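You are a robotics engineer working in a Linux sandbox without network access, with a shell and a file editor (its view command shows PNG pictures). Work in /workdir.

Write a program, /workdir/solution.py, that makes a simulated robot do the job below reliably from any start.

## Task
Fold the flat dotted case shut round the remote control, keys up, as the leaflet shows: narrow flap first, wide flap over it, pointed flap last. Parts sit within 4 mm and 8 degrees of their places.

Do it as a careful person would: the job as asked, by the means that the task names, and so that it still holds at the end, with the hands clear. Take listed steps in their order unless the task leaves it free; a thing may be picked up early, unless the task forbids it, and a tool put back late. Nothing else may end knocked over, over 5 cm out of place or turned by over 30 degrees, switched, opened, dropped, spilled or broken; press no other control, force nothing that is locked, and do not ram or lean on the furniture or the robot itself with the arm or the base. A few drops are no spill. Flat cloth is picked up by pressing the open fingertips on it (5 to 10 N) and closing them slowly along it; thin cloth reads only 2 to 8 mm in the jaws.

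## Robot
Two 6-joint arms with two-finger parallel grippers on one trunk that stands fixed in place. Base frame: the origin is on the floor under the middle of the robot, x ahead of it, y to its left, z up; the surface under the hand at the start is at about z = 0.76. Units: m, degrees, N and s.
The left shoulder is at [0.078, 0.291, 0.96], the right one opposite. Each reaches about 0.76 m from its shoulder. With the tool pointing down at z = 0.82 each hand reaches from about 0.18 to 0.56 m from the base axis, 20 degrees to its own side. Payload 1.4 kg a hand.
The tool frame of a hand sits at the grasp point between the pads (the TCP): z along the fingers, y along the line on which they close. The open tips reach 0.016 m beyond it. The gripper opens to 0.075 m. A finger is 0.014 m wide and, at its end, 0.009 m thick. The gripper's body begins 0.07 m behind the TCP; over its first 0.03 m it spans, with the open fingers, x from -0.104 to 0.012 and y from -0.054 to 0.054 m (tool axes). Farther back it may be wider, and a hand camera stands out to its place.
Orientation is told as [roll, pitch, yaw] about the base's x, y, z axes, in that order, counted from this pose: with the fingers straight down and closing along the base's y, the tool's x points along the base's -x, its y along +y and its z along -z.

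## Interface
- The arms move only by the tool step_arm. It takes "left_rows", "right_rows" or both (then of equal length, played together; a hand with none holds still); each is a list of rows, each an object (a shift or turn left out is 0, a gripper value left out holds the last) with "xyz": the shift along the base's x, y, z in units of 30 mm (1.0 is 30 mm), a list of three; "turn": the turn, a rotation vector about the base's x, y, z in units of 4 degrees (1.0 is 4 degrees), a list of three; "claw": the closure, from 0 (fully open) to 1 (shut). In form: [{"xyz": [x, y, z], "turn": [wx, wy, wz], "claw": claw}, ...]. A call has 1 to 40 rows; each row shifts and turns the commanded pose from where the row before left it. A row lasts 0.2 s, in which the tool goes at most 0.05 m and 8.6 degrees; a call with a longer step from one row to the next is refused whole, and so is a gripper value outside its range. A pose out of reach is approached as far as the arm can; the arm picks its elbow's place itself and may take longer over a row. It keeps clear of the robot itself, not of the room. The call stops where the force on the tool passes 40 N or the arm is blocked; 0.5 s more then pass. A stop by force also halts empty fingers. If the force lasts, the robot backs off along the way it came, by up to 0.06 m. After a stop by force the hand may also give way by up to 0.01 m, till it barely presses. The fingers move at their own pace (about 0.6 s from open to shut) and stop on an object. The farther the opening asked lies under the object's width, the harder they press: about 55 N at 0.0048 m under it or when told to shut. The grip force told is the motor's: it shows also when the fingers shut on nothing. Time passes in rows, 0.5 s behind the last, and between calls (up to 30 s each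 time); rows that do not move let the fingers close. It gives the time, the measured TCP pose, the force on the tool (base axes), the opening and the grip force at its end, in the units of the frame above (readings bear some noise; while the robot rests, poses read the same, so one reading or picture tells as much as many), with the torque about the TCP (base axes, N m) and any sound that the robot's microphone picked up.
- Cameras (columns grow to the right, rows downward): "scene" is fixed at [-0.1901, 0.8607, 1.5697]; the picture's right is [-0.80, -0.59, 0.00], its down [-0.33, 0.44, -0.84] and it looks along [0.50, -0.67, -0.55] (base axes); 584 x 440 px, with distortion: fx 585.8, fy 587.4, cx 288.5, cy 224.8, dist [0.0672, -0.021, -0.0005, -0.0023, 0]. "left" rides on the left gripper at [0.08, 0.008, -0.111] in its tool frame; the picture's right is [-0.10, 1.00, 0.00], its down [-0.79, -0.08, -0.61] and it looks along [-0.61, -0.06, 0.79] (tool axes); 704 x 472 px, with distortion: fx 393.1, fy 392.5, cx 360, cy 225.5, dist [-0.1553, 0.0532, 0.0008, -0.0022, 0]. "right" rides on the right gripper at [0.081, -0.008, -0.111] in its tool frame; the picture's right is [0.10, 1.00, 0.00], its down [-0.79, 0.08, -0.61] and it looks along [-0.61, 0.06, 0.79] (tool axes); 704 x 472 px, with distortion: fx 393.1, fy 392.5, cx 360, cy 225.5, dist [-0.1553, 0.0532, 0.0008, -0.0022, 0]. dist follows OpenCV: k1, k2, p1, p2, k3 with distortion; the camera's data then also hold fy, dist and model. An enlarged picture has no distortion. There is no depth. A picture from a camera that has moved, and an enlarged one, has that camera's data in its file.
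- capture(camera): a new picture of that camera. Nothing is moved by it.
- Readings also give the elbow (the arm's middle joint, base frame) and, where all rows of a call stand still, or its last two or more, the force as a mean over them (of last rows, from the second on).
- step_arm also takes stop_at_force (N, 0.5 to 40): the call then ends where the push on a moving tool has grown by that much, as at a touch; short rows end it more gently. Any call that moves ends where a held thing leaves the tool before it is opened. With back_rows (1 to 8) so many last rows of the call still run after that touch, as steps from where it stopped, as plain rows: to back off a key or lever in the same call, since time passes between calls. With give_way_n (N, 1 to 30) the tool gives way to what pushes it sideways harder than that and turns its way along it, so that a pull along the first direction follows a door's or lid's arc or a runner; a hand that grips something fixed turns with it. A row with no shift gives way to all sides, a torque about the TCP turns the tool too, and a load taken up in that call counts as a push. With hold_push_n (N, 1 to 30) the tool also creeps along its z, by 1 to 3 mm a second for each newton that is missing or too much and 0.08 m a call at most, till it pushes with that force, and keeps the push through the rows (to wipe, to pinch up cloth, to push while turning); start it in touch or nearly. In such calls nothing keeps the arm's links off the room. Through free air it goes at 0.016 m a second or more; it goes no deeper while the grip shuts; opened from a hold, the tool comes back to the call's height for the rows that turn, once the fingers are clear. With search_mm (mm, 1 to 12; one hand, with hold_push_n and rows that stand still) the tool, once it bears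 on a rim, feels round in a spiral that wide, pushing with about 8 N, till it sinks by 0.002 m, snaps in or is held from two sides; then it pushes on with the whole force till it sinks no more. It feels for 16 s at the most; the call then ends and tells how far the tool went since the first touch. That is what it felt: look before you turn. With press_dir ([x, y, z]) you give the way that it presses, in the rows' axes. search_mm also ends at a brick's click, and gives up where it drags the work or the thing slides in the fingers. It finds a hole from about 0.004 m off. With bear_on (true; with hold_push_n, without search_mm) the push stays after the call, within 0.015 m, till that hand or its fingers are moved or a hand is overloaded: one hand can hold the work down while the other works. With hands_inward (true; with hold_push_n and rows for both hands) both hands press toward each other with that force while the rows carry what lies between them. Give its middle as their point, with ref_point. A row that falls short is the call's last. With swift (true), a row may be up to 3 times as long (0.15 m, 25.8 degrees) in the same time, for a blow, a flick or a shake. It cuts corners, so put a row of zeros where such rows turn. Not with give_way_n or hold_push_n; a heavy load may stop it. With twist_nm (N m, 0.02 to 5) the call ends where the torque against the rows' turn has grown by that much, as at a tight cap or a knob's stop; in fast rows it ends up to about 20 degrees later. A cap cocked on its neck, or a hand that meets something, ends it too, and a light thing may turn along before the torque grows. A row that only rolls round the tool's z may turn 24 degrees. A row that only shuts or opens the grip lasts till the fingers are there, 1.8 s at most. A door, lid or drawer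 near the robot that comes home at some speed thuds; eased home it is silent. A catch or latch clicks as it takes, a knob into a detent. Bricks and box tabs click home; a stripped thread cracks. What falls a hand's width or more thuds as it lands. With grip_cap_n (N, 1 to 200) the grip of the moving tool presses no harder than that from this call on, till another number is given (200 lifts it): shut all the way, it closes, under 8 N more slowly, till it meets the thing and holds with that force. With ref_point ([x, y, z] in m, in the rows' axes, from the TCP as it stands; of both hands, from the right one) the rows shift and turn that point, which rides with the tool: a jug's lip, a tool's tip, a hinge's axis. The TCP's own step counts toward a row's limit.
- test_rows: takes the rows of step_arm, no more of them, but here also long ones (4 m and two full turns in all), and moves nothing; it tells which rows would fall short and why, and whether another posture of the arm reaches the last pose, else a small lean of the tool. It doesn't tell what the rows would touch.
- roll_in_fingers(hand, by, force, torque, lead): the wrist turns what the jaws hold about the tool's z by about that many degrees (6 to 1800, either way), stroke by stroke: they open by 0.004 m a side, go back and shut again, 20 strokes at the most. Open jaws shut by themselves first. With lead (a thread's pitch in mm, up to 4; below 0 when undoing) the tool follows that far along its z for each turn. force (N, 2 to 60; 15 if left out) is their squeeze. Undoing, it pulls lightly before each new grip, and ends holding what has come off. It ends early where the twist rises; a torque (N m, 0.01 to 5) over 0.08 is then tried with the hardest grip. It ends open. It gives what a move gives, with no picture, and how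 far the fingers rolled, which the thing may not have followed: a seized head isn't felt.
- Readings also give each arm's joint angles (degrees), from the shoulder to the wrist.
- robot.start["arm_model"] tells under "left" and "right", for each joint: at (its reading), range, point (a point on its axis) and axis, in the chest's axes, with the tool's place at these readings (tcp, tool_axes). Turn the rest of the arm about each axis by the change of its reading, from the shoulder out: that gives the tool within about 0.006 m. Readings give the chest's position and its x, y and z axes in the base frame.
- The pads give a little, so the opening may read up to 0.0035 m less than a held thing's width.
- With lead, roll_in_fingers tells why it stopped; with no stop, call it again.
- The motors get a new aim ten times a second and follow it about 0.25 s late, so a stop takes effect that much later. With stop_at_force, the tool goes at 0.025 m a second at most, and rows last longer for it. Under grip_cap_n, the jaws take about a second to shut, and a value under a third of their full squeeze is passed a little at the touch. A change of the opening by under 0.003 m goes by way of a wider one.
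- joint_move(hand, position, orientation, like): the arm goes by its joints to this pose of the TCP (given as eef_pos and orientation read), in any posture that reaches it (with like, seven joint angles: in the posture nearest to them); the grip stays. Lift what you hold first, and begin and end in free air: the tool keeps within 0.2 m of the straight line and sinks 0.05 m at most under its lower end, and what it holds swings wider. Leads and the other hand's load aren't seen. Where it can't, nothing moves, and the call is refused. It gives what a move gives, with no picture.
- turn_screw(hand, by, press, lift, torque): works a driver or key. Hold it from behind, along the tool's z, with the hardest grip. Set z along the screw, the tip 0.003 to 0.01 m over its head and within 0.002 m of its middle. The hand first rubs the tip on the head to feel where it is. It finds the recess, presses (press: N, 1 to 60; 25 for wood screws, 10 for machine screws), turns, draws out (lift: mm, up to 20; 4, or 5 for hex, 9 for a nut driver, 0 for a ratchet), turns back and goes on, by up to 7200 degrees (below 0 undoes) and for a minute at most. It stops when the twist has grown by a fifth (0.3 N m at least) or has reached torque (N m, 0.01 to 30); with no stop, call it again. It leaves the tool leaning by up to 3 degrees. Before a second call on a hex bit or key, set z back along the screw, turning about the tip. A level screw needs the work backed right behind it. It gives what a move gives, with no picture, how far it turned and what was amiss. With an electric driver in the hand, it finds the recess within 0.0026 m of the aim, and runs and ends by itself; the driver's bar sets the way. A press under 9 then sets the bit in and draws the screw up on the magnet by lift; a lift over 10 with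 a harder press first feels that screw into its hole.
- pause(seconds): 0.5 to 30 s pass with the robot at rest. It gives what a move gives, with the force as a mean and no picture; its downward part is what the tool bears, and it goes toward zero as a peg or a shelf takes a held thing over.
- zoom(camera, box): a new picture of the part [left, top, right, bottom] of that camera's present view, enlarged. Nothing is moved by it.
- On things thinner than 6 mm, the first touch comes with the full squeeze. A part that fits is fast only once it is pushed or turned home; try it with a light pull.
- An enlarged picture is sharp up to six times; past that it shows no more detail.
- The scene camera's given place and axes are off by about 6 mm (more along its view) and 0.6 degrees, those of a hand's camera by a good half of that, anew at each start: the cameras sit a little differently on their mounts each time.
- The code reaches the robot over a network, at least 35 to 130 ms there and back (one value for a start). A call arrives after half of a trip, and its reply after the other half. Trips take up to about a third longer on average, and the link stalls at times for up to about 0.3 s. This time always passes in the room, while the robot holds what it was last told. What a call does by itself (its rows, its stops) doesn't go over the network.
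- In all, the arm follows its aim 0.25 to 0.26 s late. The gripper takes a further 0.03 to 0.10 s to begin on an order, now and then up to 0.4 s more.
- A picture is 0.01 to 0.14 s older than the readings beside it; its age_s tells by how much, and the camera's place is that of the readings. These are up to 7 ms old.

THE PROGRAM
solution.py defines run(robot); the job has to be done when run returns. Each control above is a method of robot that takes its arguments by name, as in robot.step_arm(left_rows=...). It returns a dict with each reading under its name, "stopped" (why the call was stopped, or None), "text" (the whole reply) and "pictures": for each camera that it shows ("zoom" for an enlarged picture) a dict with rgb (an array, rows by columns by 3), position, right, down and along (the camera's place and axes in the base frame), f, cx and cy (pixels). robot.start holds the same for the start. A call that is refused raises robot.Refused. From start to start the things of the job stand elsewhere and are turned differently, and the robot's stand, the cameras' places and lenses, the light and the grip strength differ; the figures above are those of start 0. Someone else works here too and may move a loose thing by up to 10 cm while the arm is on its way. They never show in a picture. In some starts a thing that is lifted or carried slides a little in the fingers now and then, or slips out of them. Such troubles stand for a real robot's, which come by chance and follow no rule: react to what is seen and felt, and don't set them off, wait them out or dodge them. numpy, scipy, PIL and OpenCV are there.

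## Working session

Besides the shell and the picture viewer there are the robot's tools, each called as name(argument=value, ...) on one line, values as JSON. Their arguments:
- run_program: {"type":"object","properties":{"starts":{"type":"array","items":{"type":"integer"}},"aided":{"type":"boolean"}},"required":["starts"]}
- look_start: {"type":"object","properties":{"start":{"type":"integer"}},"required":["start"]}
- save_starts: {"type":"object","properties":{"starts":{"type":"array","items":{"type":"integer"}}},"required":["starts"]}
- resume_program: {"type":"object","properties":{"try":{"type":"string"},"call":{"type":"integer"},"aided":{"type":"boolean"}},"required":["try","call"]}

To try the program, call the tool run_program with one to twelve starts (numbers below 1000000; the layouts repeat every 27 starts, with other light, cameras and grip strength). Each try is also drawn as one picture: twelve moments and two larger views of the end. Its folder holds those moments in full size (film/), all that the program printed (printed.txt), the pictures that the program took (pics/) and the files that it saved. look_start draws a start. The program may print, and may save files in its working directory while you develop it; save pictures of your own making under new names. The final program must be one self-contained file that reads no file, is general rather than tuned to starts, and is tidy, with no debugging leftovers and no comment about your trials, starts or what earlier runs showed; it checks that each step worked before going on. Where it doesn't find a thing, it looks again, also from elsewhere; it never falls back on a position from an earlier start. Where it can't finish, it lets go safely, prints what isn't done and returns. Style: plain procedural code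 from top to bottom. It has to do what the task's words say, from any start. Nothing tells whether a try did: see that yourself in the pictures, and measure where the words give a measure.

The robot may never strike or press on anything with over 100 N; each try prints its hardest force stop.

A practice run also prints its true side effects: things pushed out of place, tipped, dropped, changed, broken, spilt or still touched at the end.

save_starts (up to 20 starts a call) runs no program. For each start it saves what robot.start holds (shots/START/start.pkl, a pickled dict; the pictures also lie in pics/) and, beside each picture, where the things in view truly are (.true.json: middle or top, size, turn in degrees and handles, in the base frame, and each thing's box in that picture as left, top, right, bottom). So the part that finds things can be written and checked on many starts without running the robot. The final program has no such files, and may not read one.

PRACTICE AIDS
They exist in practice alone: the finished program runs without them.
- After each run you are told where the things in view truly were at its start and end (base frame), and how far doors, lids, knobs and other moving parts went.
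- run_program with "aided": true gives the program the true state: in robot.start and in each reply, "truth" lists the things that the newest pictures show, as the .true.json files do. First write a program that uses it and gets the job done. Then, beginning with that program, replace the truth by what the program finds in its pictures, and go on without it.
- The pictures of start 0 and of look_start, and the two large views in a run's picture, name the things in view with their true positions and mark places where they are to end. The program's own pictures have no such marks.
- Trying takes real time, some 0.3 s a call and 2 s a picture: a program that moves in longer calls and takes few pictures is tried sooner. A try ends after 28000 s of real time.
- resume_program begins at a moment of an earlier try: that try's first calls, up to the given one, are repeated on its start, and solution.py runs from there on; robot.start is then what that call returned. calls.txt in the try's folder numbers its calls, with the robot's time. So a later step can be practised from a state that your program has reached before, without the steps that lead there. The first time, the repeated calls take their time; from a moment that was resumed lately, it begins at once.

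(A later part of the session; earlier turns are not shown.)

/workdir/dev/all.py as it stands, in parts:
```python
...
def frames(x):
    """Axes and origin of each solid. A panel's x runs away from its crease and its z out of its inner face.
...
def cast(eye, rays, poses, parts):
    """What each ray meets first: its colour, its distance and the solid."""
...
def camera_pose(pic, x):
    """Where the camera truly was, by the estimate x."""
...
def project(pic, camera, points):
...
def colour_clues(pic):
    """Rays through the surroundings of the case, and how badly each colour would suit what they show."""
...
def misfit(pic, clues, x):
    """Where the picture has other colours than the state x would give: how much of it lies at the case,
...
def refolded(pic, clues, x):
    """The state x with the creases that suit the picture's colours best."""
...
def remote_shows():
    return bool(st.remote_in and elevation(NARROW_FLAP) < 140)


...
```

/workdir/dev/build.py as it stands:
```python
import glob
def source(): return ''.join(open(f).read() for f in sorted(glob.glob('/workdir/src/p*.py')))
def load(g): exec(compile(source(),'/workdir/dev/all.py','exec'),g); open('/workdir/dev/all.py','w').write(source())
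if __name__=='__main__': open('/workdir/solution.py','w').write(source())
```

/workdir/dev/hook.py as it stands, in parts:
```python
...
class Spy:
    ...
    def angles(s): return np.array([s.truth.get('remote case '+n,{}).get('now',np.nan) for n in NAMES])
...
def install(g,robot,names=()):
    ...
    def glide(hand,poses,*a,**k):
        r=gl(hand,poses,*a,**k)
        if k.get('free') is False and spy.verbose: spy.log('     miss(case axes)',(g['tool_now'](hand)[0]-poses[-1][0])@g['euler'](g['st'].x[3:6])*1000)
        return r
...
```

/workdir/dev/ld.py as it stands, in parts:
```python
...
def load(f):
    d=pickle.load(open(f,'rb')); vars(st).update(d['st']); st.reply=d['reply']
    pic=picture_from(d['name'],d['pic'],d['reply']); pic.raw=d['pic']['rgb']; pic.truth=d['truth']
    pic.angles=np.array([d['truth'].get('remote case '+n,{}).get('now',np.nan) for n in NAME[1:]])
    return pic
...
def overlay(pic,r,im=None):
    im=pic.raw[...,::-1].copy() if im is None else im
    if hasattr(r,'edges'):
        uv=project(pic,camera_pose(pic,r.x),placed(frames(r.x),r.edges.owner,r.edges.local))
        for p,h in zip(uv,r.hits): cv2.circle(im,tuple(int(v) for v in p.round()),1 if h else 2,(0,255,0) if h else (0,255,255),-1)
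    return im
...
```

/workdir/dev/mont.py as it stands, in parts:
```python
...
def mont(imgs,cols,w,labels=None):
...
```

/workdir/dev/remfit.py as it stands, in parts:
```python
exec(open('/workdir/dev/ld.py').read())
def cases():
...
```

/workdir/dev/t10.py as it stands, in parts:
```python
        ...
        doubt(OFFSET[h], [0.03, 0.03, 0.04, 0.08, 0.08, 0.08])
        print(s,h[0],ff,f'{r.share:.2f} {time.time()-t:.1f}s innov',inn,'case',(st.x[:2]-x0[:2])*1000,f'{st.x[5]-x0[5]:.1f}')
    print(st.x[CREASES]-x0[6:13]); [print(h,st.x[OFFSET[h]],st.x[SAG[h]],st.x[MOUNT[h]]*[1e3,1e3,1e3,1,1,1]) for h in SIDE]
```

run_program(starts=[2,3,6,7,8,9], aided=true)

```text
start 2: the program ran to its end; ended at 645 s after 271 calls; force stops 0; side effects: none; picture: runs/029_start2/film.png
truly, at the start (base frame, m): red dotted remote case middle [0.528, 0.166, 0.762], turned -113.0 degrees; remote control middle [0.479, -0.201, 0.769], turned 150.0 degrees; yellow striped lining middle [0.096, -0.299, 0.78]; remote case pointed flap middle [0.471, 0.033, 0.78], turned to 14.0 degrees (shut 90.0, open 0.0); pressing board middle [0.095, -0.293, 0.768], turned -135.0 degrees; remote case head end middle [0.485, 0.067, 0.765], turned to 13.6 degrees (shut 90.0, open 0.0); presser foot middle [0.334, -0.461, 0.896], slid to 0.0022 (shut 0.0, open 0.011); red dotted remote cover middle [0.361, -0.43, 0.831]; remote case narrow flap middle [0.464, 0.193, 0.777], turned to 13.8 degrees (shut 90.0, open 0.0); remote case narrow side middle [0.492, 0.181, 0.764], turned to 13.0 degrees (shut 90.0, open 0.0); remote case short end middle [0.569, 0.264, 0.765], turned to 14.0 degrees (shut 90.0, open 0.0)
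truly, at the end (base frame, m): red dotted remote case middle [0.412, 0.169, 0.762], turned -136.0 degrees; presser foot middle [0.334, -0.461, 0.896], slid to 0.0022 (shut 0.0, open 0.011); red dotted remote cover middle [0.361, -0.43, 0.831]; sewing machine middle [0.223, -0.573, 0.913], turned to -0.0 degrees (shut 0.0, open 48.0); red thread spool middle [0.17, -0.609, 1.033], turned -135.0 degrees; stitch length lever middle [0.126, -0.58, 0.908], slid to 0.0269 (shut 0.0, open 0.041); yellow striped lining middle [0.096, -0.299, 0.78]; sewing machine base middle [0.233, -0.552, 0.792], turned -135.0 degrees; bobbin winder middle [0.116, -0.635, 1.026], slid to -0.0 (shut 0.0, open 0.006); pressing board middle [0.095, -0.293, 0.768], turned -135.0 degrees; hand wheel middle [0.104, -0.674, 0.978], turned to 0.0 degrees (shut 0.0, open 360.0); remote case narrow side middle [0.394, 0.188, 0.773], turned to 98.8 degrees (shut 90.0, open 0.0); remote case wide flap middle [0.411, 0.17, 0.789], turned to 90.3 degrees (shut 90.0, open 0.0); remote case narrow flap middle [0.411, 0.171, 0.784], turned to 84.6 degrees (shut 90.0, open 0.0); remote case pointed flap middle [0.364, 0.122, 0.793], turned to 89.5 degrees (shut 90.0, open 0.0); remote case short end middle [0.478, 0.234, 0.776], turned to 90.3 degrees (shut 90.0, open 0.0)
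truly, parts that move: remote case pointed flap turns from 90 (shut) to 0 (open) degrees: 14 at the start, 12.7 to 89.6 on the way, 89.5 at the end; remote case head end turns from 90 (shut) to 0 (open) degrees: 13.6 at the start, 0.8 to 91.2 on the way, 91.2 at the end; presser foot slides from 0 (shut) to 11 (open) mm: 2.2 at the start, 2.2 to 2.2 on the way, 2.2 at the end; remote case narrow flap turns from 90 (shut) to 0 (open) degrees: 13.8 at the start, 13.1 to 88.5 on the way, 84.6 at the end; remote case narrow side turns from 90 (shut) to 0 (open) degrees: 13 at the start, -0.5 to 98.8 on the way, 98.8 at the end; remote case short end turns from 90 (shut) to 0 (open) degrees: 14 at the start, 13.8 to 90.6 on the way, 90.3 at the end; sewing machine turns from 0 (shut) to 48 (open) degrees: -0 at the start, -0 to -0 on the way, -0 at the end; stitch length lever slides from 0 (shut) to 41 (open) mm: 27 at the start, 26.9 to 27 on the way, 26.9 at the end
The case is shut.

start 3: the program ran to its end; ended at 515 s after 188 calls; force stops 0; side effects: none; picture: runs/029_start3/film.png
truly, at the start (base frame, m): red dotted remote case middle [0.526, 0.073, 0.762], turned -146.0 degrees; remote control middle [0.419, -0.248, 0.769], turned 49.0 degrees; remote case pointed flap middle [0.405, -0.008, 0.78], turned to 14.0 degrees (shut 90.0, open 0.0); remote case head end middle [0.436, 0.013, 0.765], turned to 13.5 degrees (shut 90.0, open 0.0); remote case wide flap middle [0.57, 0.008, 0.78], turned to 13.9 degrees (shut 90.0, open 0.0); remote case wide side middle [0.549, 0.039, 0.765], turned to 12.7 degrees (shut 90.0, open 0.0); remote case narrow side middle [0.505, 0.105, 0.764], turned to 13.1 degrees (shut 90.0, open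 0.0); remote case narrow flap middle [0.488, 0.131, 0.777], turned to 13.9 degrees (shut 90.0, open 0.0); yellow striped lining middle [0.061, -0.405, 0.78]; pressing board middle [0.06, -0.4, 0.768], turned -135.0 degrees; red dotted remote cover middle [0.326, -0.536, 0.831]
truly, at the end (base frame, m): red dotted remote case middle [0.418, 0.1, 0.762], turned -134.0 degrees; remote control middle [0.416, 0.1, 0.772], turned -44.0 degrees; needle bar middle [0.288, -0.556, 0.955], slid to 0.0 (shut -0.001, open 0.028); take-up lever middle [0.309, -0.572, 0.987], slid to 0.0 (shut -0.001, open 0.04); presser foot middle [0.298, -0.567, 0.896], slid to 0.0022 (shut 0.0, open 0.011); thread tension nut middle [0.341, -0.566, 0.912], turned to 120.0 degrees (shut 0.0, open 240.0); red dotted remote cover middle [0.326, -0.536, 0.831]; yellow striped lining middle [0.061, -0.405, 0.78]; pressing board middle [0.06, -0.4, 0.768], turned -135.0 degrees; sewing machine middle [0.188, -0.679, 0.913], turned to -0.0 degrees (shut 0.0, open 48.0); red thread spool middle [0.135, -0.715, 1.033], turned -135.0 degrees; stitch length lever middle [0.09, -0.686, 0.908], slid to 0.027 (shut 0.0, open 0.041); sewing machine base middle [0.198, -0.658, 0.792], turned -135.0 degrees; bed latch middle [0.053, -0.659, 0.83], turned to 0.0 degrees (shut 0.0, open 90.0); remote case narrow flap middle [0.391, 0.126, 0.799], turned to 64.5 degrees (shut 90.0, open 0.0); bobbin winder middle [0.081, -0.741, 1.026], slid to -0.0 (shut 0.0, open 0.006)
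truly, parts that move: remote case pointed flap turns from 90 (shut) to 0 (open) degrees: 14 at the start, 13.2 to 14 on the way, 13.2 at the end; remote case head end turns from 90 (shut) to 0 (open) degrees: 13.5 at the start, 9.6 to 13.5 on the way, 9.6 at the end; remote case wide flap turns from 90 (shut) to 0 (open) degrees: 13.9 at the start, 11 to 65.9 on the way, 34.7 at the end; remote case wide side turns from 90 (shut) to 0 (open) degrees: 12.7 at the start, 0 to 56.9 on the way, 56.9 at the end; remote case narrow side turns from 90 (shut) to 0 (open) degrees: 13.1 at the start, -0.2 to 43.9 on the way, 43.3 at the end; remote case narrow flap turns from 90 (shut) to 0 (open) degrees: 13.9 at the start, 13.6 to 74.5 on the way, 64.5 at the end; sewing machine turns from 0 (shut) to 48 (open) degrees: -0 at the start, -0 to -0 on the way, -0 at the end; bed latch turns from 0 (shut) to 90 (open) degrees: 0 at the start, 0 to 0 on the way, 0 at the end
Setback: the plan to lead the wide flap keeps changing
Setback: the plan to lead the wide flap keeps changing
Setback: the plan to lead the wide flap keeps changing
Not done: stand sides, shut narrow flap, shut wide flap, stand ends, shut pointed flap, check shut

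start 6: the program ran to its end; ended at 678 s after 298 calls; force stops 0; side effects: none; picture: runs/029_start6/film.png
truly, at the start (base frame, m): red dotted remote case middle [0.451, -0.03, 0.762], turned 40.0 degrees; remote control middle [0.453, -0.256, 0.769], turned -179.0 degrees; remote case wide flap middle [0.4, 0.03, 0.78], turned to 13.9 degrees (shut 90.0, open 0.0); remote case wide side middle [0.425, 0.001, 0.765], turned to 12.7 degrees (shut 90.0, open 0.0); remote case short end middle [0.369, -0.099, 0.765], turned to 14.0 degrees (shut 90.0, open 0.0); remote case narrow side middle [0.476, -0.059, 0.764], turned to 13.1 degrees (shut 90.0, open 0.0); remote case narrow flap middle [0.496, -0.082, 0.777], turned to 13.9 degrees (shut 90.0, open 0.0); needle bar middle [0.323, -0.592, 0.955], slid to 0.0 (shut -0.001, open 0.028); remote case head end middle [0.533, 0.041, 0.765], turned to 13.5 degrees (shut 90.0, open 0.0); red dotted remote cover middle [0.361, -0.572, 0.831]; foot pressure screw middle [0.335, -0.603, 1.018], turned to 120.0 degrees (shut 0.0, open 240.0); thread tension nut middle [0.376, -0.601, 0.912], turned to 120.0 degrees (shut 0.0, open 240.0); presser foot middle [0.334, -0.602, 0.896], slid to 0.0022 (shut 0.0, open 0.011); remote case pointed flap middle [0.561, 0.065, 0.78], turned to 14.0 degrees (shut 90.0, open 0.0); yellow striped lining middle [0.096, -0.441, 0.78]; pressing board middle [0.095, -0.435, 0.768], turned -135.0 degrees
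truly, at the end (base frame, m): red dotted remote case middle [0.403, -0.035, 0.762], turned 37.0 degrees; remote control middle [0.402, -0.034, 0.772], turned 128.0 degrees; needle bar middle [0.323, -0.592, 0.955], slid to 0.0 (shut -0.001, open 0.028); foot pressure screw middle [0.335, -0.603, 1.018], turned to 120.0 degrees (shut 0.0, open 240.0); presser foot middle [0.334, -0.602, 0.896], slid to 0.0022 (shut 0.0, open 0.011); thread tension nut middle [0.376, -0.601, 0.912], turned to 120.0 degrees (shut 0.0, open 240.0); red dotted remote cover middle [0.361, -0.572, 0.831]; yellow striped lining middle [0.096, -0.441, 0.78]; presser foot lever middle [0.363, -0.635, 0.924], turned to -0.0 degrees (shut 0.0, open 70.0); pressing board middle [0.095, -0.435, 0.768], turned -135.0 degrees; sewing machine middle [0.223, -0.714, 0.913], turned to -0.0 degrees (shut 0.0, open 48.0); red thread spool middle [0.17, -0.75, 1.033], turned -135.0 degrees; remote case short end middle [0.317, -0.1, 0.764], turned to 7.7 degrees (shut 90.0, open 0.0); bed latch middle [0.088, -0.695, 0.83], turned to 0.0 degrees (shut 0.0, open 90.0); sewing machine base middle [0.233, -0.693, 0.792], turned -135.0 degrees; remote case narrow side middle [0.419, -0.056, 0.773], turned to 92.0 degrees (shut 90.0, open 0.0)
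truly, parts that move: remote case wide flap turns from 90 (shut) to 0 (open) degrees: 13.9 at the start, 12.9 to 90.4 on the way, 90.4 at the end; remote case wide side turns from 90 (shut) to 0 (open) degrees: 12.7 at the start, 0.1 to 93.9 on the way, 90.1 at the end; remote case short end turns from 90 (shut) to 0 (open) degrees: 14 at the start, 6.9 to 14 on the way, 7.7 at the end; remote case narrow side turns from 90 (shut) to 0 (open) degrees: 13.1 at the start, 8.4 to 92 on the way, 92 at the end; remote case narrow flap turns from 90 (shut) to 0 (open) degrees: 13.9 at the start, 13.2 to 100.2 on the way, 91.8 at the end; needle bar slides from -1 (shut) to 28 (open) mm: 0 at the start, 0 to 0 on the way, 0 at the end; remote case head end turns from 90 (shut) to 0 (open) degrees: 13.5 at the start, 9.9 to 91.1 on the way, 91.1 at the end; foot pressure screw turns from 0 (shut) to 240 (open) degrees: 120 at the start, 120 to 120 on the way, 120 at the end
Setback: a fold is still off
Setback: a fold is still off
Setback: a fold is still off
Not done: check shut

start 7: the program ran to its end; ended at 691 s after 305 calls; force stops 0; side effects: none; picture: runs/029_start7/film.png
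truly, at the start (base frame, m): red dotted remote case middle [0.512, 0.051, 0.762], turned -133.0 degrees; remote control middle [0.504, -0.255, 0.769], turned -35.0 degrees; stitch length lever middle [0.161, -0.615, 0.908], slid to 0.027 (shut 0.0, open 0.041); sewing machine middle [0.259, -0.608, 0.913], turned to -0.0 degrees (shut 0.0, open 48.0); red thread spool middle [0.206, -0.644, 1.033], turned -135.0 degrees; bed latch middle [0.124, -0.588, 0.83], turned to 0.0 degrees (shut 0.0, open 90.0); needle bar middle [0.359, -0.486, 0.955], slid to 0.0 (shut -0.001, open 0.028); foot pressure screw middle [0.371, -0.497, 1.018], turned to 120.0 degrees (shut 0.0, open 240.0); presser foot middle [0.369, -0.496, 0.896], slid to 0.0022 (shut 0.0, open 0.011); sewing machine base middle [0.268, -0.587, 0.792], turned -135.0 degrees; presser foot lever middle [0.399, -0.529, 0.924], turned to -0.0 degrees (shut 0.0, open 70.0); thread tension nut middle [0.411, -0.495, 0.912], turned to 120.0 degrees (shut 0.0, open 240.0); remote case narrow flap middle [0.461, 0.098, 0.777], turned to 13.9 degrees (shut 90.0, open 0.0); accessory box lid middle [0.12, -0.726, 0.827], turned to -0.0 degrees (shut 0.0, open 125.0); red dotted remote cover middle [0.396, -0.465, 0.831]; remote case narrow side middle [0.484, 0.077, 0.764], turned to 13.1 degrees (shut 90.0, open 0.0)
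truly, at the end (base frame, m): needle bar middle [0.359, -0.486, 0.955], slid to 0.0 (shut -0.001, open 0.028); foot pressure screw middle [0.371, -0.497, 1.018], turned to 120.0 degrees (shut 0.0, open 240.0); presser foot middle [0.369, -0.496, 0.896], slid to 0.0022 (shut 0.0, open 0.011); thread tension nut middle [0.411, -0.495, 0.912], turned to 120.0 degrees (shut 0.0, open 240.0); presser foot lever middle [0.399, -0.529, 0.924], turned to -0.0 degrees (shut 0.0, open 70.0); sewing machine middle [0.259, -0.608, 0.913], turned to -0.0 degrees (shut 0.0, open 48.0); red dotted remote cover middle [0.396, -0.465, 0.831]; yellow striped lining middle [0.138, -0.327, 0.78]; pressing board middle [0.138, -0.321, 0.768], turned -136.0 degrees; bed latch middle [0.124, -0.588, 0.83], turned to 0.0 degrees (shut 0.0, open 90.0); sewing machine base middle [0.268, -0.587, 0.792], turned -135.0 degrees; accessory box lid middle [0.12, -0.726, 0.827], turned to -0.0 degrees (shut 0.0, open 125.0); remote case narrow side middle [0.436, 0.108, 0.773], turned to 96.9 degrees (shut 90.0, open 0.0); remote case wide flap middle [0.452, 0.089, 0.789], turned to 90.2 degrees (shut 90.0, open 0.0); remote case short end middle [0.524, 0.148, 0.776], turned to 89.9 degrees (shut 90.0, open 0.0); remote case pointed flap middle [0.401, 0.045, 0.793], turned to 89.5 degrees (shut 90.0, open 0.0)
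truly, parts that move: stitch length lever slides from 0 (shut) to 41 (open) mm: 27 at the start, 27 to 27 on the way, 27 at the end; sewing machine turns from 0 (shut) to 48 (open) degrees: -0 at the start, -0 to -0 on the way, -0 at the end; bed latch turns from 0 (shut) to 90 (open) degrees: 0 at the start, 0 to 0 on the way, 0 at the end; needle bar slides from -1 (shut) to 28 (open) mm: 0 at the start, 0 to 0 on the way, 0 at the end; foot pressure screw turns from 0 (shut) to 240 (open) degrees: 120 at the start, 120 to 120 on the way, 120 at the end; presser foot slides from 0 (shut) to 11 (open) mm: 2.2 at the start, 2.2 to 2.2 on the way, 2.2 at the end; presser foot lever turns from 0 (shut) to 70 (open) degrees: -0 at the start, -0 to -0 on the way, -0 at the end; thread tension nut turns from 0 (shut) to 240 (open) degrees: 120 at the start, 120 to 120 on the way, 120 at the end
Setback: the wide side does not rise with its flap open
The case is shut.

start 8: the program ran to its end; ended at 712 s after 297 calls; force stops 0; side effects: none; picture: runs/029_start8/film.png
truly, at the start (base frame, m): red dotted remote case middle [0.533, 0.126, 0.762], turned -171.0 degrees; remote control middle [0.547, -0.155, 0.769], turned 61.0 degrees; red thread spool middle [0.277, -0.573, 1.033], turned -135.0 degrees; sewing machine middle [0.329, -0.538, 0.913], turned to -0.0 degrees (shut 0.0, open 48.0); stitch length lever middle [0.232, -0.544, 0.908], slid to 0.027 (shut 0.0, open 0.041); foot pressure screw middle [0.442, -0.426, 1.018], turned to 120.0 degrees (shut 0.0, open 240.0); needle bar middle [0.429, -0.415, 0.955], slid to 0.0 (shut -0.001, open 0.028); presser foot middle [0.44, -0.425, 0.896], slid to 0.0022 (shut 0.0, open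 0.011); hand wheel middle [0.21, -0.639, 0.978], turned to 0.0 degrees (shut 0.0, open 360.0); bed latch middle [0.195, -0.518, 0.83], turned to 0.0 degrees (shut 0.0, open 90.0); remote case pointed flap middle [0.389, 0.104, 0.78], turned to 14.0 degrees (shut 90.0, open 0.0); thread tension nut middle [0.482, -0.424, 0.912], turned to 120.0 degrees (shut 0.0, open 240.0); remote case head end middle [0.426, 0.11, 0.765], turned to 13.5 degrees (shut 90.0, open 0.0); sewing machine base middle [0.339, -0.517, 0.792], turned -135.0 degrees; remote case narrow flap middle [0.522, 0.195, 0.777], turned to 13.9 degrees (shut 90.0, open 0.0); red dotted remote cover middle [0.467, -0.395, 0.831]
truly, at the end (base frame, m): needle bar middle [0.429, -0.415, 0.955], slid to 0.0 (shut -0.001, open 0.028); stitch length lever middle [0.232, -0.544, 0.908], slid to 0.027 (shut 0.0, open 0.041); foot pressure screw middle [0.442, -0.426, 1.018], turned to 120.0 degrees (shut 0.0, open 240.0); sewing machine middle [0.329, -0.538, 0.913], turned to -0.0 degrees (shut 0.0, open 48.0); presser foot middle [0.44, -0.425, 0.896], slid to 0.0022 (shut 0.0, open 0.011); bed latch middle [0.195, -0.518, 0.83], turned to 0.0 degrees (shut 0.0, open 90.0); thread tension nut middle [0.482, -0.424, 0.912], turned to 120.0 degrees (shut 0.0, open 240.0); yellow striped lining middle [0.202, -0.264, 0.78]; pressing board middle [0.202, -0.258, 0.768], turned -135.0 degrees; red dotted remote cover middle [0.467, -0.395, 0.831]; sewing machine base middle [0.339, -0.517, 0.792], turned -135.0 degrees; accessory box lid middle [0.191, -0.655, 0.827], turned to -0.0 degrees (shut 0.0, open 125.0); remote case head end middle [0.385, 0.122, 0.777], turned to 91.2 degrees (shut 90.0, open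 0.0); remote case pointed flap middle [0.404, 0.105, 0.793], turned to 89.4 degrees (shut 90.0, open 0.0)
truly, parts that move: sewing machine turns from 0 (shut) to 48 (open) degrees: -0 at the start, -0 to -0 on the way, -0 at the end; stitch length lever slides from 0 (shut) to 41 (open) mm: 27 at the start, 27 to 27 on the way, 27 at the end; foot pressure screw turns from 0 (shut) to 240 (open) degrees: 120 at the start, 120 to 120 on the way, 120 at the end; needle bar slides from -1 (shut) to 28 (open) mm: 0 at the start, 0 to 0 on the way, 0 at the end; presser foot slides from 0 (shut) to 11 (open) mm: 2.2 at the start, 2.2 to 2.2 on the way, 2.2 at the end; hand wheel turns from 0 (shut) to 360 (open) degrees: 0 at the start, 0 to 0 on the way, 0 at the end; bed latch turns from 0 (shut) to 90 (open) degrees: 0 at the start, 0 to 0 on the way, 0 at the end; remote case pointed flap turns from 90 (shut) to 0 (open) degrees: 14 at the start, 12.6 to 89.4 on the way, 89.4 at the end
The case is shut.

start 9: the program ran to its end; ended at 527 s after 224 calls; force stops 0; side effects: none; picture: runs/029_start9/film.png
truly, at the start (base frame, m): red dotted remote case middle [0.536, 0.074, 0.762], turned -163.0 degrees; remote control middle [0.472, -0.199, 0.769], turned 69.0 degrees; needle bar middle [0.394, -0.521, 0.955], slid to 0.0 (shut -0.001, open 0.028); foot pressure screw middle [0.406, -0.532, 1.018], turned to 120.0 degrees (shut 0.0, open 240.0); presser foot middle [0.404, -0.531, 0.896], slid to 0.0022 (shut 0.0, open 0.011); sewing machine middle [0.294, -0.644, 0.913], turned to -0.0 degrees (shut 0.0, open 48.0); presser foot lever middle [0.434, -0.565, 0.924], turned to -0.0 degrees (shut 0.0, open 70.0); red dotted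 remote cover middle [0.432, -0.501, 0.831]; red thread spool middle [0.241, -0.68, 1.033], turned -135.0 degrees; yellow striped lining middle [0.149, -0.385, 0.78]; bed latch middle [0.159, -0.624, 0.83], turned to 0.0 degrees (shut 0.0, open 90.0); pressing board middle [0.149, -0.379, 0.768], turned -136.0 degrees; sewing machine base middle [0.304, -0.623, 0.792], turned -135.0 degrees; hand wheel middle [0.174, -0.745, 0.978], turned to 0.0 degrees (shut 0.0, open 360.0); accessory box lid middle [0.155, -0.761, 0.827], turned to -0.0 degrees (shut 0.0, open 125.0)
truly, at the end (base frame, m): red dotted remote case middle [0.474, -0.011, 0.762], turned -134.0 degrees; needle bar middle [0.394, -0.521, 0.955], slid to 0.0 (shut -0.001, open 0.028); foot pressure screw middle [0.406, -0.532, 1.018], turned to 120.0 degrees (shut 0.0, open 240.0); presser foot middle [0.404, -0.531, 0.896], slid to 0.0022 (shut 0.0, open 0.011); yellow striped lining middle [0.149, -0.385, 0.78]; pressing board middle [0.149, -0.379, 0.768], turned -136.0 degrees; presser foot lever middle [0.434, -0.565, 0.924], turned to -0.0 degrees (shut 0.0, open 70.0); red dotted remote cover middle [0.432, -0.501, 0.831]; sewing machine middle [0.294, -0.644, 0.913], turned to -0.0 degrees (shut 0.0, open 48.0); stitch length lever middle [0.196, -0.65, 0.908], slid to 0.027 (shut 0.0, open 0.041); red thread spool middle [0.241, -0.68, 1.033], turned -135.0 degrees; bed latch middle [0.159, -0.624, 0.83], turned to 0.0 degrees (shut 0.0, open 90.0); bobbin winder middle [0.187, -0.706, 1.026], slid to -0.0 (shut 0.0, open 0.006); sewing machine base middle [0.304, -0.623, 0.792], turned -135.0 degrees; winder spindle shaft middle [0.191, -0.728, 1.036], turned to -0.0 degrees (shut 0.0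, open 360.0); hand wheel middle [0.174, -0.745, 0.978], turned to 0.0 degrees (shut 0.0, open 360.0)
truly, parts that move: needle bar slides from -1 (shut) to 28 (open) mm: 0 at the start, 0 to 0 on the way, 0 at the end; foot pressure screw turns from 0 (shut) to 240 (open) degrees: 120 at the start, 120 to 120 on the way, 120 at the end; presser foot slides from 0 (shut) to 11 (open) mm: 2.2 at the start, 2.2 to 2.2 on the way, 2.2 at the end; sewing machine turns from 0 (shut) to 48 (open) degrees: -0 at the start, -0 to -0 on the way, -0 at the end; presser foot lever turns from 0 (shut) to 70 (open) degrees: -0 at the start, -0 to -0 on the way, -0 at the end; bed latch turns from 0 (shut) to 90 (open) degrees: 0 at the start, 0 to 0 on the way, 0 at the end; hand wheel turns from 0 (shut) to 360 (open) degrees: 0 at the start, 0 to 0 on the way, 0 at the end; accessory box lid turns from 0 (shut) to 125 (open) degrees: -0 at the start, -0 to -0 on the way, -0 at the end
The case is shut.
```

```bash
cd /workdir; dev/S 029
```

```text
029_start2 #258 1089s choos drag drag CR:0,0,4,0 CR:-1,1,4,-1 pNF:0/71 cNF:60/39 pWF:0/67 cWF:67/26 pWS:72/26 pWS:84/26 pWS:91/26 pNS:91/40 pNF:95/88 pWF:91/89 sq:99/85/90/90 pSE:91 pPF:1/73 cPF:58/52 pHE:91/52 pPF:91/90
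   END T 99 85 90 90 90 91 90 c 412,169,762,-136,t0 r -1,1,4,0,t0 | E 90 90 87 91 91 90 88 c 407,163,223 r -1.2,1.6,3.1,-0.3
029_start3 #167 908s choos drag CR:-4,-1,4,0 CR:1,-1,4,0 pNF:0/74 cNF:44/64 pWF:-0/66 cWF:57/35 ?c ?c ?c ?c ?c [PRINT Setback: the plan to lead the wide flap keeps changing] cWF:57/35 ?c ?c ?c ?c ?c [PRINT Setback: the plan to lead the wide flap keeps changing] cWF:57/35 ?c ?c ?c ?c ?c [PRINT Setback: the plan to lead the wide flap keeps changing] [PRINT Not done: stand sides, shut narrow flap, shut wide flap, stand ends, shut pointed flap, check shut] cWF:57/35
   END T 43 64 57 35 14 10 13 c 418,100,762,-134,t0 r 1,-1,4,0,t0 | E 41 67 57 35 13 10 13 c 424,96,225 r 1.8,-1.5,2.9,-0.3
029_start6 #246 911s ?r ?r choos drag drag CR:-1,1,4,0 pNF:10/65 cNF:36/69 cNF:44/66 pWF:0/73 cWF:68/22 pWS:84/22 pWS:90/22 pNS:83/67 pNS:84/67 pNF:84/100 pWF:94/87 sq:92/92/90/90 pSE:8 pPF:11/65 cPF:49/60 pHE:90/60 [PRINT Setback: a fold is still off] [PRINT Setback: a fold is still off] [PRINT Setback: a fold is still off] [PRINT Not done: check shut] pPF:91/90
   END T 92 92 90 90 8 91 90 c 403,-35,762,37,t0 r -0,1,4,1,t0 | E 92 95 89 91 97 95 88 c 394,-36,37 r -1.2,1.0,3.2,0.2
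029_start7 #290 1084s ?r choos drag CR:2,1,4,0 pNF:1/77 cNF:41/67 pWF:-0/62 cWF:59/32 cWF:52/41 cWF:60/34 cWF:62/29 cWF:63/29 [PRINT Setback: the wide side does not rise with its flap open] cWF:63/29 pWS:80/29 pWS:82/29 pWS:89/29 pNS:83/68 pNF:83/99 pWF:92/88 sq:97/87/90/90 pSE:90 pPF:0/75 cPF:57/52 pHE:91/52 pPF:91/90
   END T 97 87 90 90 90 91 90 c 453,88,762,-140,t0 r 3,2,4,0,t0 | E 88 93 88 90 95 90 90 c 443,91,221 r 1.5,1.5,3.0,0.4
029_start8 #284 1077s choos drag CR:0,3,4,1 ?c ?r CR:0,3,4,1 CR:1,-0,4,0 pNF:-0/68 cNF:51/59 pWF:0/69 cWF:56/36 cWF:66/24 pWS:79/24 pWS:80/24 pWS:88/24 pNS:90/60 pNF:91/92 pWF:92/89 sq:92/92/91/90 pSE:91 pPF:1/78 cPF:48/61 pHE:91/61 pPF:91/89
   END T 92 92 91 90 91 91 89 c 453,59,762,137,t0 r 1,-1,4,0,t0 | E 92 91 89 90 92 92 88 c 445,49,136 r 0.4,0.5,3.2,0.1
029_start9 #211 898s choos drag CR:4,1,4,-1 CR:1,1,4,-1 pNF:0/65 cNF:47/62 pWF:0/68 cWF:75/18 pWS:82/24 pNS:85/62 pNF:86/91 pWF:84/90 sq:94/90/91/90 pSE:89 pPF:12/72 cPF:57/51 pHE:91/51 pPF:91/89
   END T 94 90 91 90 89 91 89 c 474,-11,762,-134,t0 r 2,1,4,0,t0 | E 96 89 87 90 92 91 89 c 460,-13,226 r 1.6,1.6,3.1,-0.6
```

```bash
cd /workdir; F='s/ r [-0-9.,]* | T/ | T/; s/ r [-0-9,t]* F/ F/; s/miss(case axes)/m/'; dev/C 029_start7 '> carry wide' 'Setback' | sed "$F" | grep -v "> carry" | cut -c1-100 | head -32; for s in 7 2 8; do dev/C 029_start$s '> squeeze' '> push' | sed "$F" | cut -c1-120; done;  dev/C 029_start6 '> push short' '> push po' | sed "$F" | cut -c1-140;  dev/C 029_start3 '> carry wide' 'Setback' | sed "$F" | cut -c1-120 | tail -12
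```

```text
/workdir/runs/029_start7
  #95 r 10 T 41 67 -0 62 14 8 13 c 470,52,-139 F [ 2. -0. -1.] w 17.6
#96 case r True 0.78 n105 mis 0.05 f1 E 42 66 -0 62 15 8 14 c 466,54,221 r 1.7,0.8,3.0,0.2
   plan lead the wide flap: right ease 0.53 cost 0.40 q [22. 66. 40. 57. 57. -8.]
  #99 r 5 T 41 67 0 61 14 8 13 c 470,52,-139 F [ 0.  0. -1.] w 3.1
  #100 r 40 T 41 67 44 33 14 8 13 c 469,53,-139 F [ 1.  2. -0.] w 3.1
  #101 r 14 T 41 67 60 32 14 8 13 c 465,58,-140,t1 F [-0.  0. -0.] w 3.1
     m [-0.637   1.6679  1.4124]
  #102 r 2 T 41 67 59 32 14 8 13 c 465,58,-140 F [-0.  0.  0.] w 14.3
#105 case r True 0.84 n168 mis 0.07 f1 E 42 66 58 34 15 9 14 c 463,59,220 r 1.7,1.0,3.0,0.3
#107 case r True 0.75 n92 mis 0.09 f4 E 42 66 58 34 15 9 14 c 462,59,220 r 1.7,1.1,3.0,0.3
   plan lead the wide flap: right ease 1.00 cost 0.40 q [38. 50. 58. 48. 91. -3.]
  #112 r 5 T 41 67 59 33 14 8 13 c 465,58,-140 F [-0.  1.  0.] w 2.8
  #113 r 23 T 40 68 52 41 14 8 13 c 460,64,-140 F [ 1. -0. -1.] w 2.8
     m [-0.9757  1.9412  0.3819]
  #114 r 2 T 40 68 52 41 14 7 13 c 460,64,-140 F [0. 1. 0.] w 14.0
#117 case r True 0.80 n161 mis 0.06 f4 E 42 66 51 42 15 8 14 c 458,64,220 r 1.6,1.1,3.0,0.4
#119 case r True 0.74 n93 mis 0.07 f4 E 42 66 51 42 15 8 14 c 457,65,220 r 1.7,1.2,3.0,0.4
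   plan lead the wide flap: right ease 1.00 cost 0.40 q [39. 50. 59. 47. 92. -2.]
  #124 r 28 T 40 68 60 34 14 7 13 c 458,68,-141 F [ 2.  1. -1.] w 2.7
     m [-0.4441  2.4056 -0.6968]
#130 case r True 0.83 n164 mis 0.06 f4 E 42 66 58 35 15 8 14 c 455,70,220 r 1.7,1.2,3.0,0.5
#132 case r True 0.73 n86 mis 0.08 f4 E 42 66 59 35 15 8 13 c 455,70,220 r 1.7,1.3,3.0,0.3
   plan lead the wide flap: right ease 1.00 cost 0.40 q [40. 50. 57. 48. 94. -1.]
  #137 r 5 T 40 68 59 35 14 7 13 c 457,69,-140 F [-1. -0. -0.] w 2.6
  #138 r 21 T 40 68 63 29 14 7 13 c 454,73,-141,t1 F [-0. -1. -0.] w 2.6
     m [-0.6486 -0.0653 -0.0194]
  #139 r 2 T 40 68 62 29 14 7 13 c 454,73,-141 F [0. 0. 0.] w 13.8
#142 case r True 0.82 n162 mis 0.05 f1 E 42 66 61 30 15 7 13 c 452,73,219 r 1.6,1.7,3.0,0.4
#144 case r True 0.80 n95 mis 0.09 f4 E 42 66 61 31 15 7 13 c 452,74,219 r 1.6,1.8,3.0,0.4
   plan lead the wide flap: right ease 1.00 cost 0.40 q [40. 50. 57. 48. 92.  0.]
  #146 r 5 T 40 68 62 30 14 7 13 c 454,73,-141 F [-0. -0.  0.] w 2.7
/workdir/runs/029_start7
#239 t950 > squeeze
  #240 l 6 T 84 99 92 88 14 6 12 c 449,83,-141 F [ 0. -1.  1.] w 74.9
#241 case l True 0.98 n53 mis 0.02 f1 E 84 98 90 91 14 6 14 c 444,85,219 r 1.4,1.5,3.0,0.4
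   plan squeeze the sides: left ease 1.00 cost 0.00 q [24. 48. 74. 58. 90. 64.]
     m [0.537  1.2495 1.1539]
  #244 l 5 T 97 87 90 90 14 6 12 c 448,83,-141 F [ 1. -1.  1.] w 56.5
#248 case l True 0.89 n72 mis 0.04 f1 E 87 96 90 90 14 6 14 c 446,85,219 r 1.4,1.5,3.0,0.4
#248 t970 > push short end 93 0.005
/workdir/runs/029_start2
#206 t963 > squeeze
  #207 l 5 T 95 88 91 89 14 4 13 c 408,164,-136 F [-0. -0.  0.] w 74.8
#208 case l True 0.87 n48 mis 0.03 f1 E 93 89 90 91 15 5 13 c 404,160,223 r -1.2,1.6,3.1,-0.3
   plan squeeze the sides: left ease 1.00 cost 0.00 q [17. 34. 98. 48. 90. 59.]
     m [-0.0498  0.7292 -0.4456]
  #211 l 5 T 99 85 90 90 14 4 13 c 407,164,-136 F [0. 0. 1.] w 56.5
#215 case l True 0.99 n66 mis 0.03 f1 E 89 90 89 92 15 5 13 c 404,159,223 r -1.2,1.6,3.1,-0.3
#215 t982 > push short end 93 0.005
/workdir/runs/029_start8
#230 t938 > squeeze
  #231 r 15 T 91 92 92 89 14 6 13 c 452,64,137 F [0. 1. 1.] w 75.0
#233 case l True 0.82 n37 mis 0.02 f1 E 89 93 92 88 13 6 13 c 445,53,136 r 0.4,0.5,3.2,0.1
   plan squeeze the sides: left ease 1.00 cost 0.20 q [ 33.  45.  78.  45.  88. -11.]
     m [ 2.2771  1.2513 -1.9207]
  #236 l 5 T 92 92 91 90 14 6 13 c 451,62,137 F [-1.  1.  1.] w 56.6
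#240 case l True 0.96 n67 mis 0.03 f1 E 92 92 89 92 13 6 13 c 444,53,136 r 0.4,0.5,3.2,0.1
#240 t963 > push short end 93 0.005
/workdir/runs/029_start6
#198 t784 > push short end 93 0.005
  #199 l 9 T 92 92 90 90 7 10 13 c 403,-34,38 F [-1.  2.  0.] w 0.0
#200 case l None  mis 0.14 f1 E 91 101 91 90 8 10 13 c 393,-31,38 r -1.2,1.0,3.2,0.2
   plan fold the short end: left ease 1.00 cost 0.23 q [ 67.  58.  65.  57.  90. -75.]
  #205 l 23 T 92 92 90 90 8 10 13 c 403,-33,38 F [-0. -1.  0.] w 0.0
     m [-0.569   2.7544 -3.788 ]
#208 case l True 0.91 n86 mis 0.02 f1 E 89 99 91 90 97 11 12 c 392,-33,38 r -1.2,1.0,3.2,0.2
#208 t809 > push pointed flap 74 0.012
#122 t690 > carry wide flap 80
#125 case l False  mis 0.47 f4 E 44 64 57 35 14 10 14 c 426,97,225 r 1.0,-1.0,3.0,-0.2
#127 case l True 0.92 n182 mis 0.04 f1 E 43 65 56 35 14 10 13 c 424,97,225 r 1.1,-1.1,3.0,-0.2
#129 case l False  mis 0.38 f4 E 43 65 56 35 14 10 13 c 424,97,225 r 1.1,-1.1,3.0,-0.2
#131 case l True 0.95 n187 mis 0.04 f1 E 42 66 56 36 14 10 13 c 424,97,225 r 1.2,-1.2,3.0,-0.2
#133 case l False  mis 0.38 f4 E 42 66 56 36 14 10 13 c 424,97,225 r 1.2,-1.2,3.0,-0.2
#135 case l True 0.92 n181 mis 0.04 f1 E 42 66 56 36 14 10 13 c 424,97,225 r 1.2,-1.2,3.0,-0.2
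#137 case l False  mis 0.39 f4 E 42 66 56 36 14 10 13 c 424,97,225 r 1.2,-1.2,3.0,-0.2
#139 case l True 0.94 n188 mis 0.04 f1 E 42 66 56 36 14 10 13 c 424,97,225 r 1.3,-1.3,3.0,-0.2
#141 case l False  mis 0.38 f4 E 42 66 56 36 14 10 13 c 424,97,225 r 1.3,-1.3,3.0,-0.2
#143 case l True 0.95 n183 mis 0.04 f1 E 42 66 56 36 14 10 13 c 424,97,225 r 1.4,-1.3,3.0,-0.2
PRINT Setback: the plan to lead the wide flap keeps changing
```

```bash
cd /workdir; cat > dev/show.py <<'EOF'
exec(open('/workdir/dev/ld.py').read())
import time
ims=[]
for a in sys.argv[1:]:
    d,n=a.split(':'); pic=load(glob.glob(f'/workdir/runs/{d.replace("_","_start")}/p{int(n):03d}.pkl')[0])
    parts=PANELS+[REMOTE_BODY]*remote_shows()
    r=fit(pic,parts,st.x); c=colour_clues(pic); im=overlay(pic,r)
    if c:
        eye,axes=camera_pose(pic,r.x); rays=c.rays@axes.T
        col,_,own=cast(eye,rays,frames(r.x),st.present); N=np.isin(own,PANELS).sum()+100
        t=time.time(); rf=refolded(pic,c,r.x); t=time.time()-t
        print(a,f'{r.share:.2f}',' '.join(f'{c.costs[col==k,k].sum()/N:.2f}' for k in range(5)),'mis %.2f %.2f'%misfit(pic,c,r.x),r.x[CREASES].round(),'refold',rf[CREASES].round(),'%.2f %.2f'%misfit(pic,c,rf),f'{t:.1f}s true',pic.angles.round())
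        for p,k in zip(project(pic,(eye,axes),eye+rays),c.costs[np.arange(len(col)),col]):
            if k>0.35: cv2.circle(im,tuple(int(v) for v in p),1,(255,0,255),-1)
    ims.append(im)
cv2.imwrite('/tmp/a.png',mont(ims,2,560))
EOF
dev/C 029_start6 '> push pointed flap 1' | cut -c1-100 | sed -n 6,12p; python3 dev/show.py 029_3:125 029_6:208 029_6:200 029_6:$(ls runs/029_start6/p2*.pkl | tail -1 | sed 's/.*p\([0-9]*\).pkl/\1/')
```

```text
  #250 r 9 T 92 92 90 90 8 90 65 c 403,-35,37 r -1,2,4,1 F [ 0.  1. -0.] w 0.1
  #254 r 11 T 92 92 90 90 8 91 90 c 403,-35,37 r -1,2,4,1 F [-1. -0.  2.] w 0.1
     miss(case axes) [0.4072 1.2187 3.6998]
  #255 r 9 T 92 92 90 90 8 91 90 c 403,-35,37 r -0,1,4,1 F [ 0. -0.  0.] w 0.1
#257 case r True 0.99 n66 mis 0.10 f1 E 87 95 86 90 98 91 88 c 394,-33,38 r -1.2,1.0,3.2,0.2
#259 case r True 0.70 n62 mis 0.09 f4 E 87 95 87 90 97 91 88 c 394,-33,38 r -1.2,1.0,3.2,0.2
#261 case r True 0.97 n60 mis 0.04 f1 E 92 95 87 90 97 92 88 c 395,-34,37 r -1.2,1.0,3.2,0.2
029_3:125 0.85 0.46 0.16 0.00 0.00 0.00 mis 0.42 0.31 [44. 64. 57. 35. 14. 10. 14.] refold [ 8.  0. 57. 35. 14. 10. 14.] 0.16 0.15 1.2s true [43. 64. 57. 35. 14. 10. 13.]
029_6:208 0.93 0.11 0.00 0.01 0.00 0.00 mis 0.03 0.08 [ 91. 100.  91.  90.  97.  11.  12.] refold [ 88. 100.  91.  90.  93.  11.  12.] 0.02 0.08 1.1s true [92. 92. 90. 90.  8. 10. 13.]
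029_6:200 0.65 0.22 0.00 0.00 0.00 0.00 mis 0.02 0.08 [ 92. 100.  90.  90.   8.  11.  12.] refold [ 92. 100.  90.  86.   8.  11.  12.] 0.02 0.08 1.2s true [92. 92. 90. 90.  7. 10. 13.]
029_6:297 0.94 0.26 0.00 0.02 0.00 0.00 mis 0.10 0.16 [92. 95. 89. 91. 97. 95. 88.] refold [92. 95. 89. 91.  8. 95. 88.] 0.03 0.08 1.1s true [92. 92. 90. 90.  8. 91. 90.]
```

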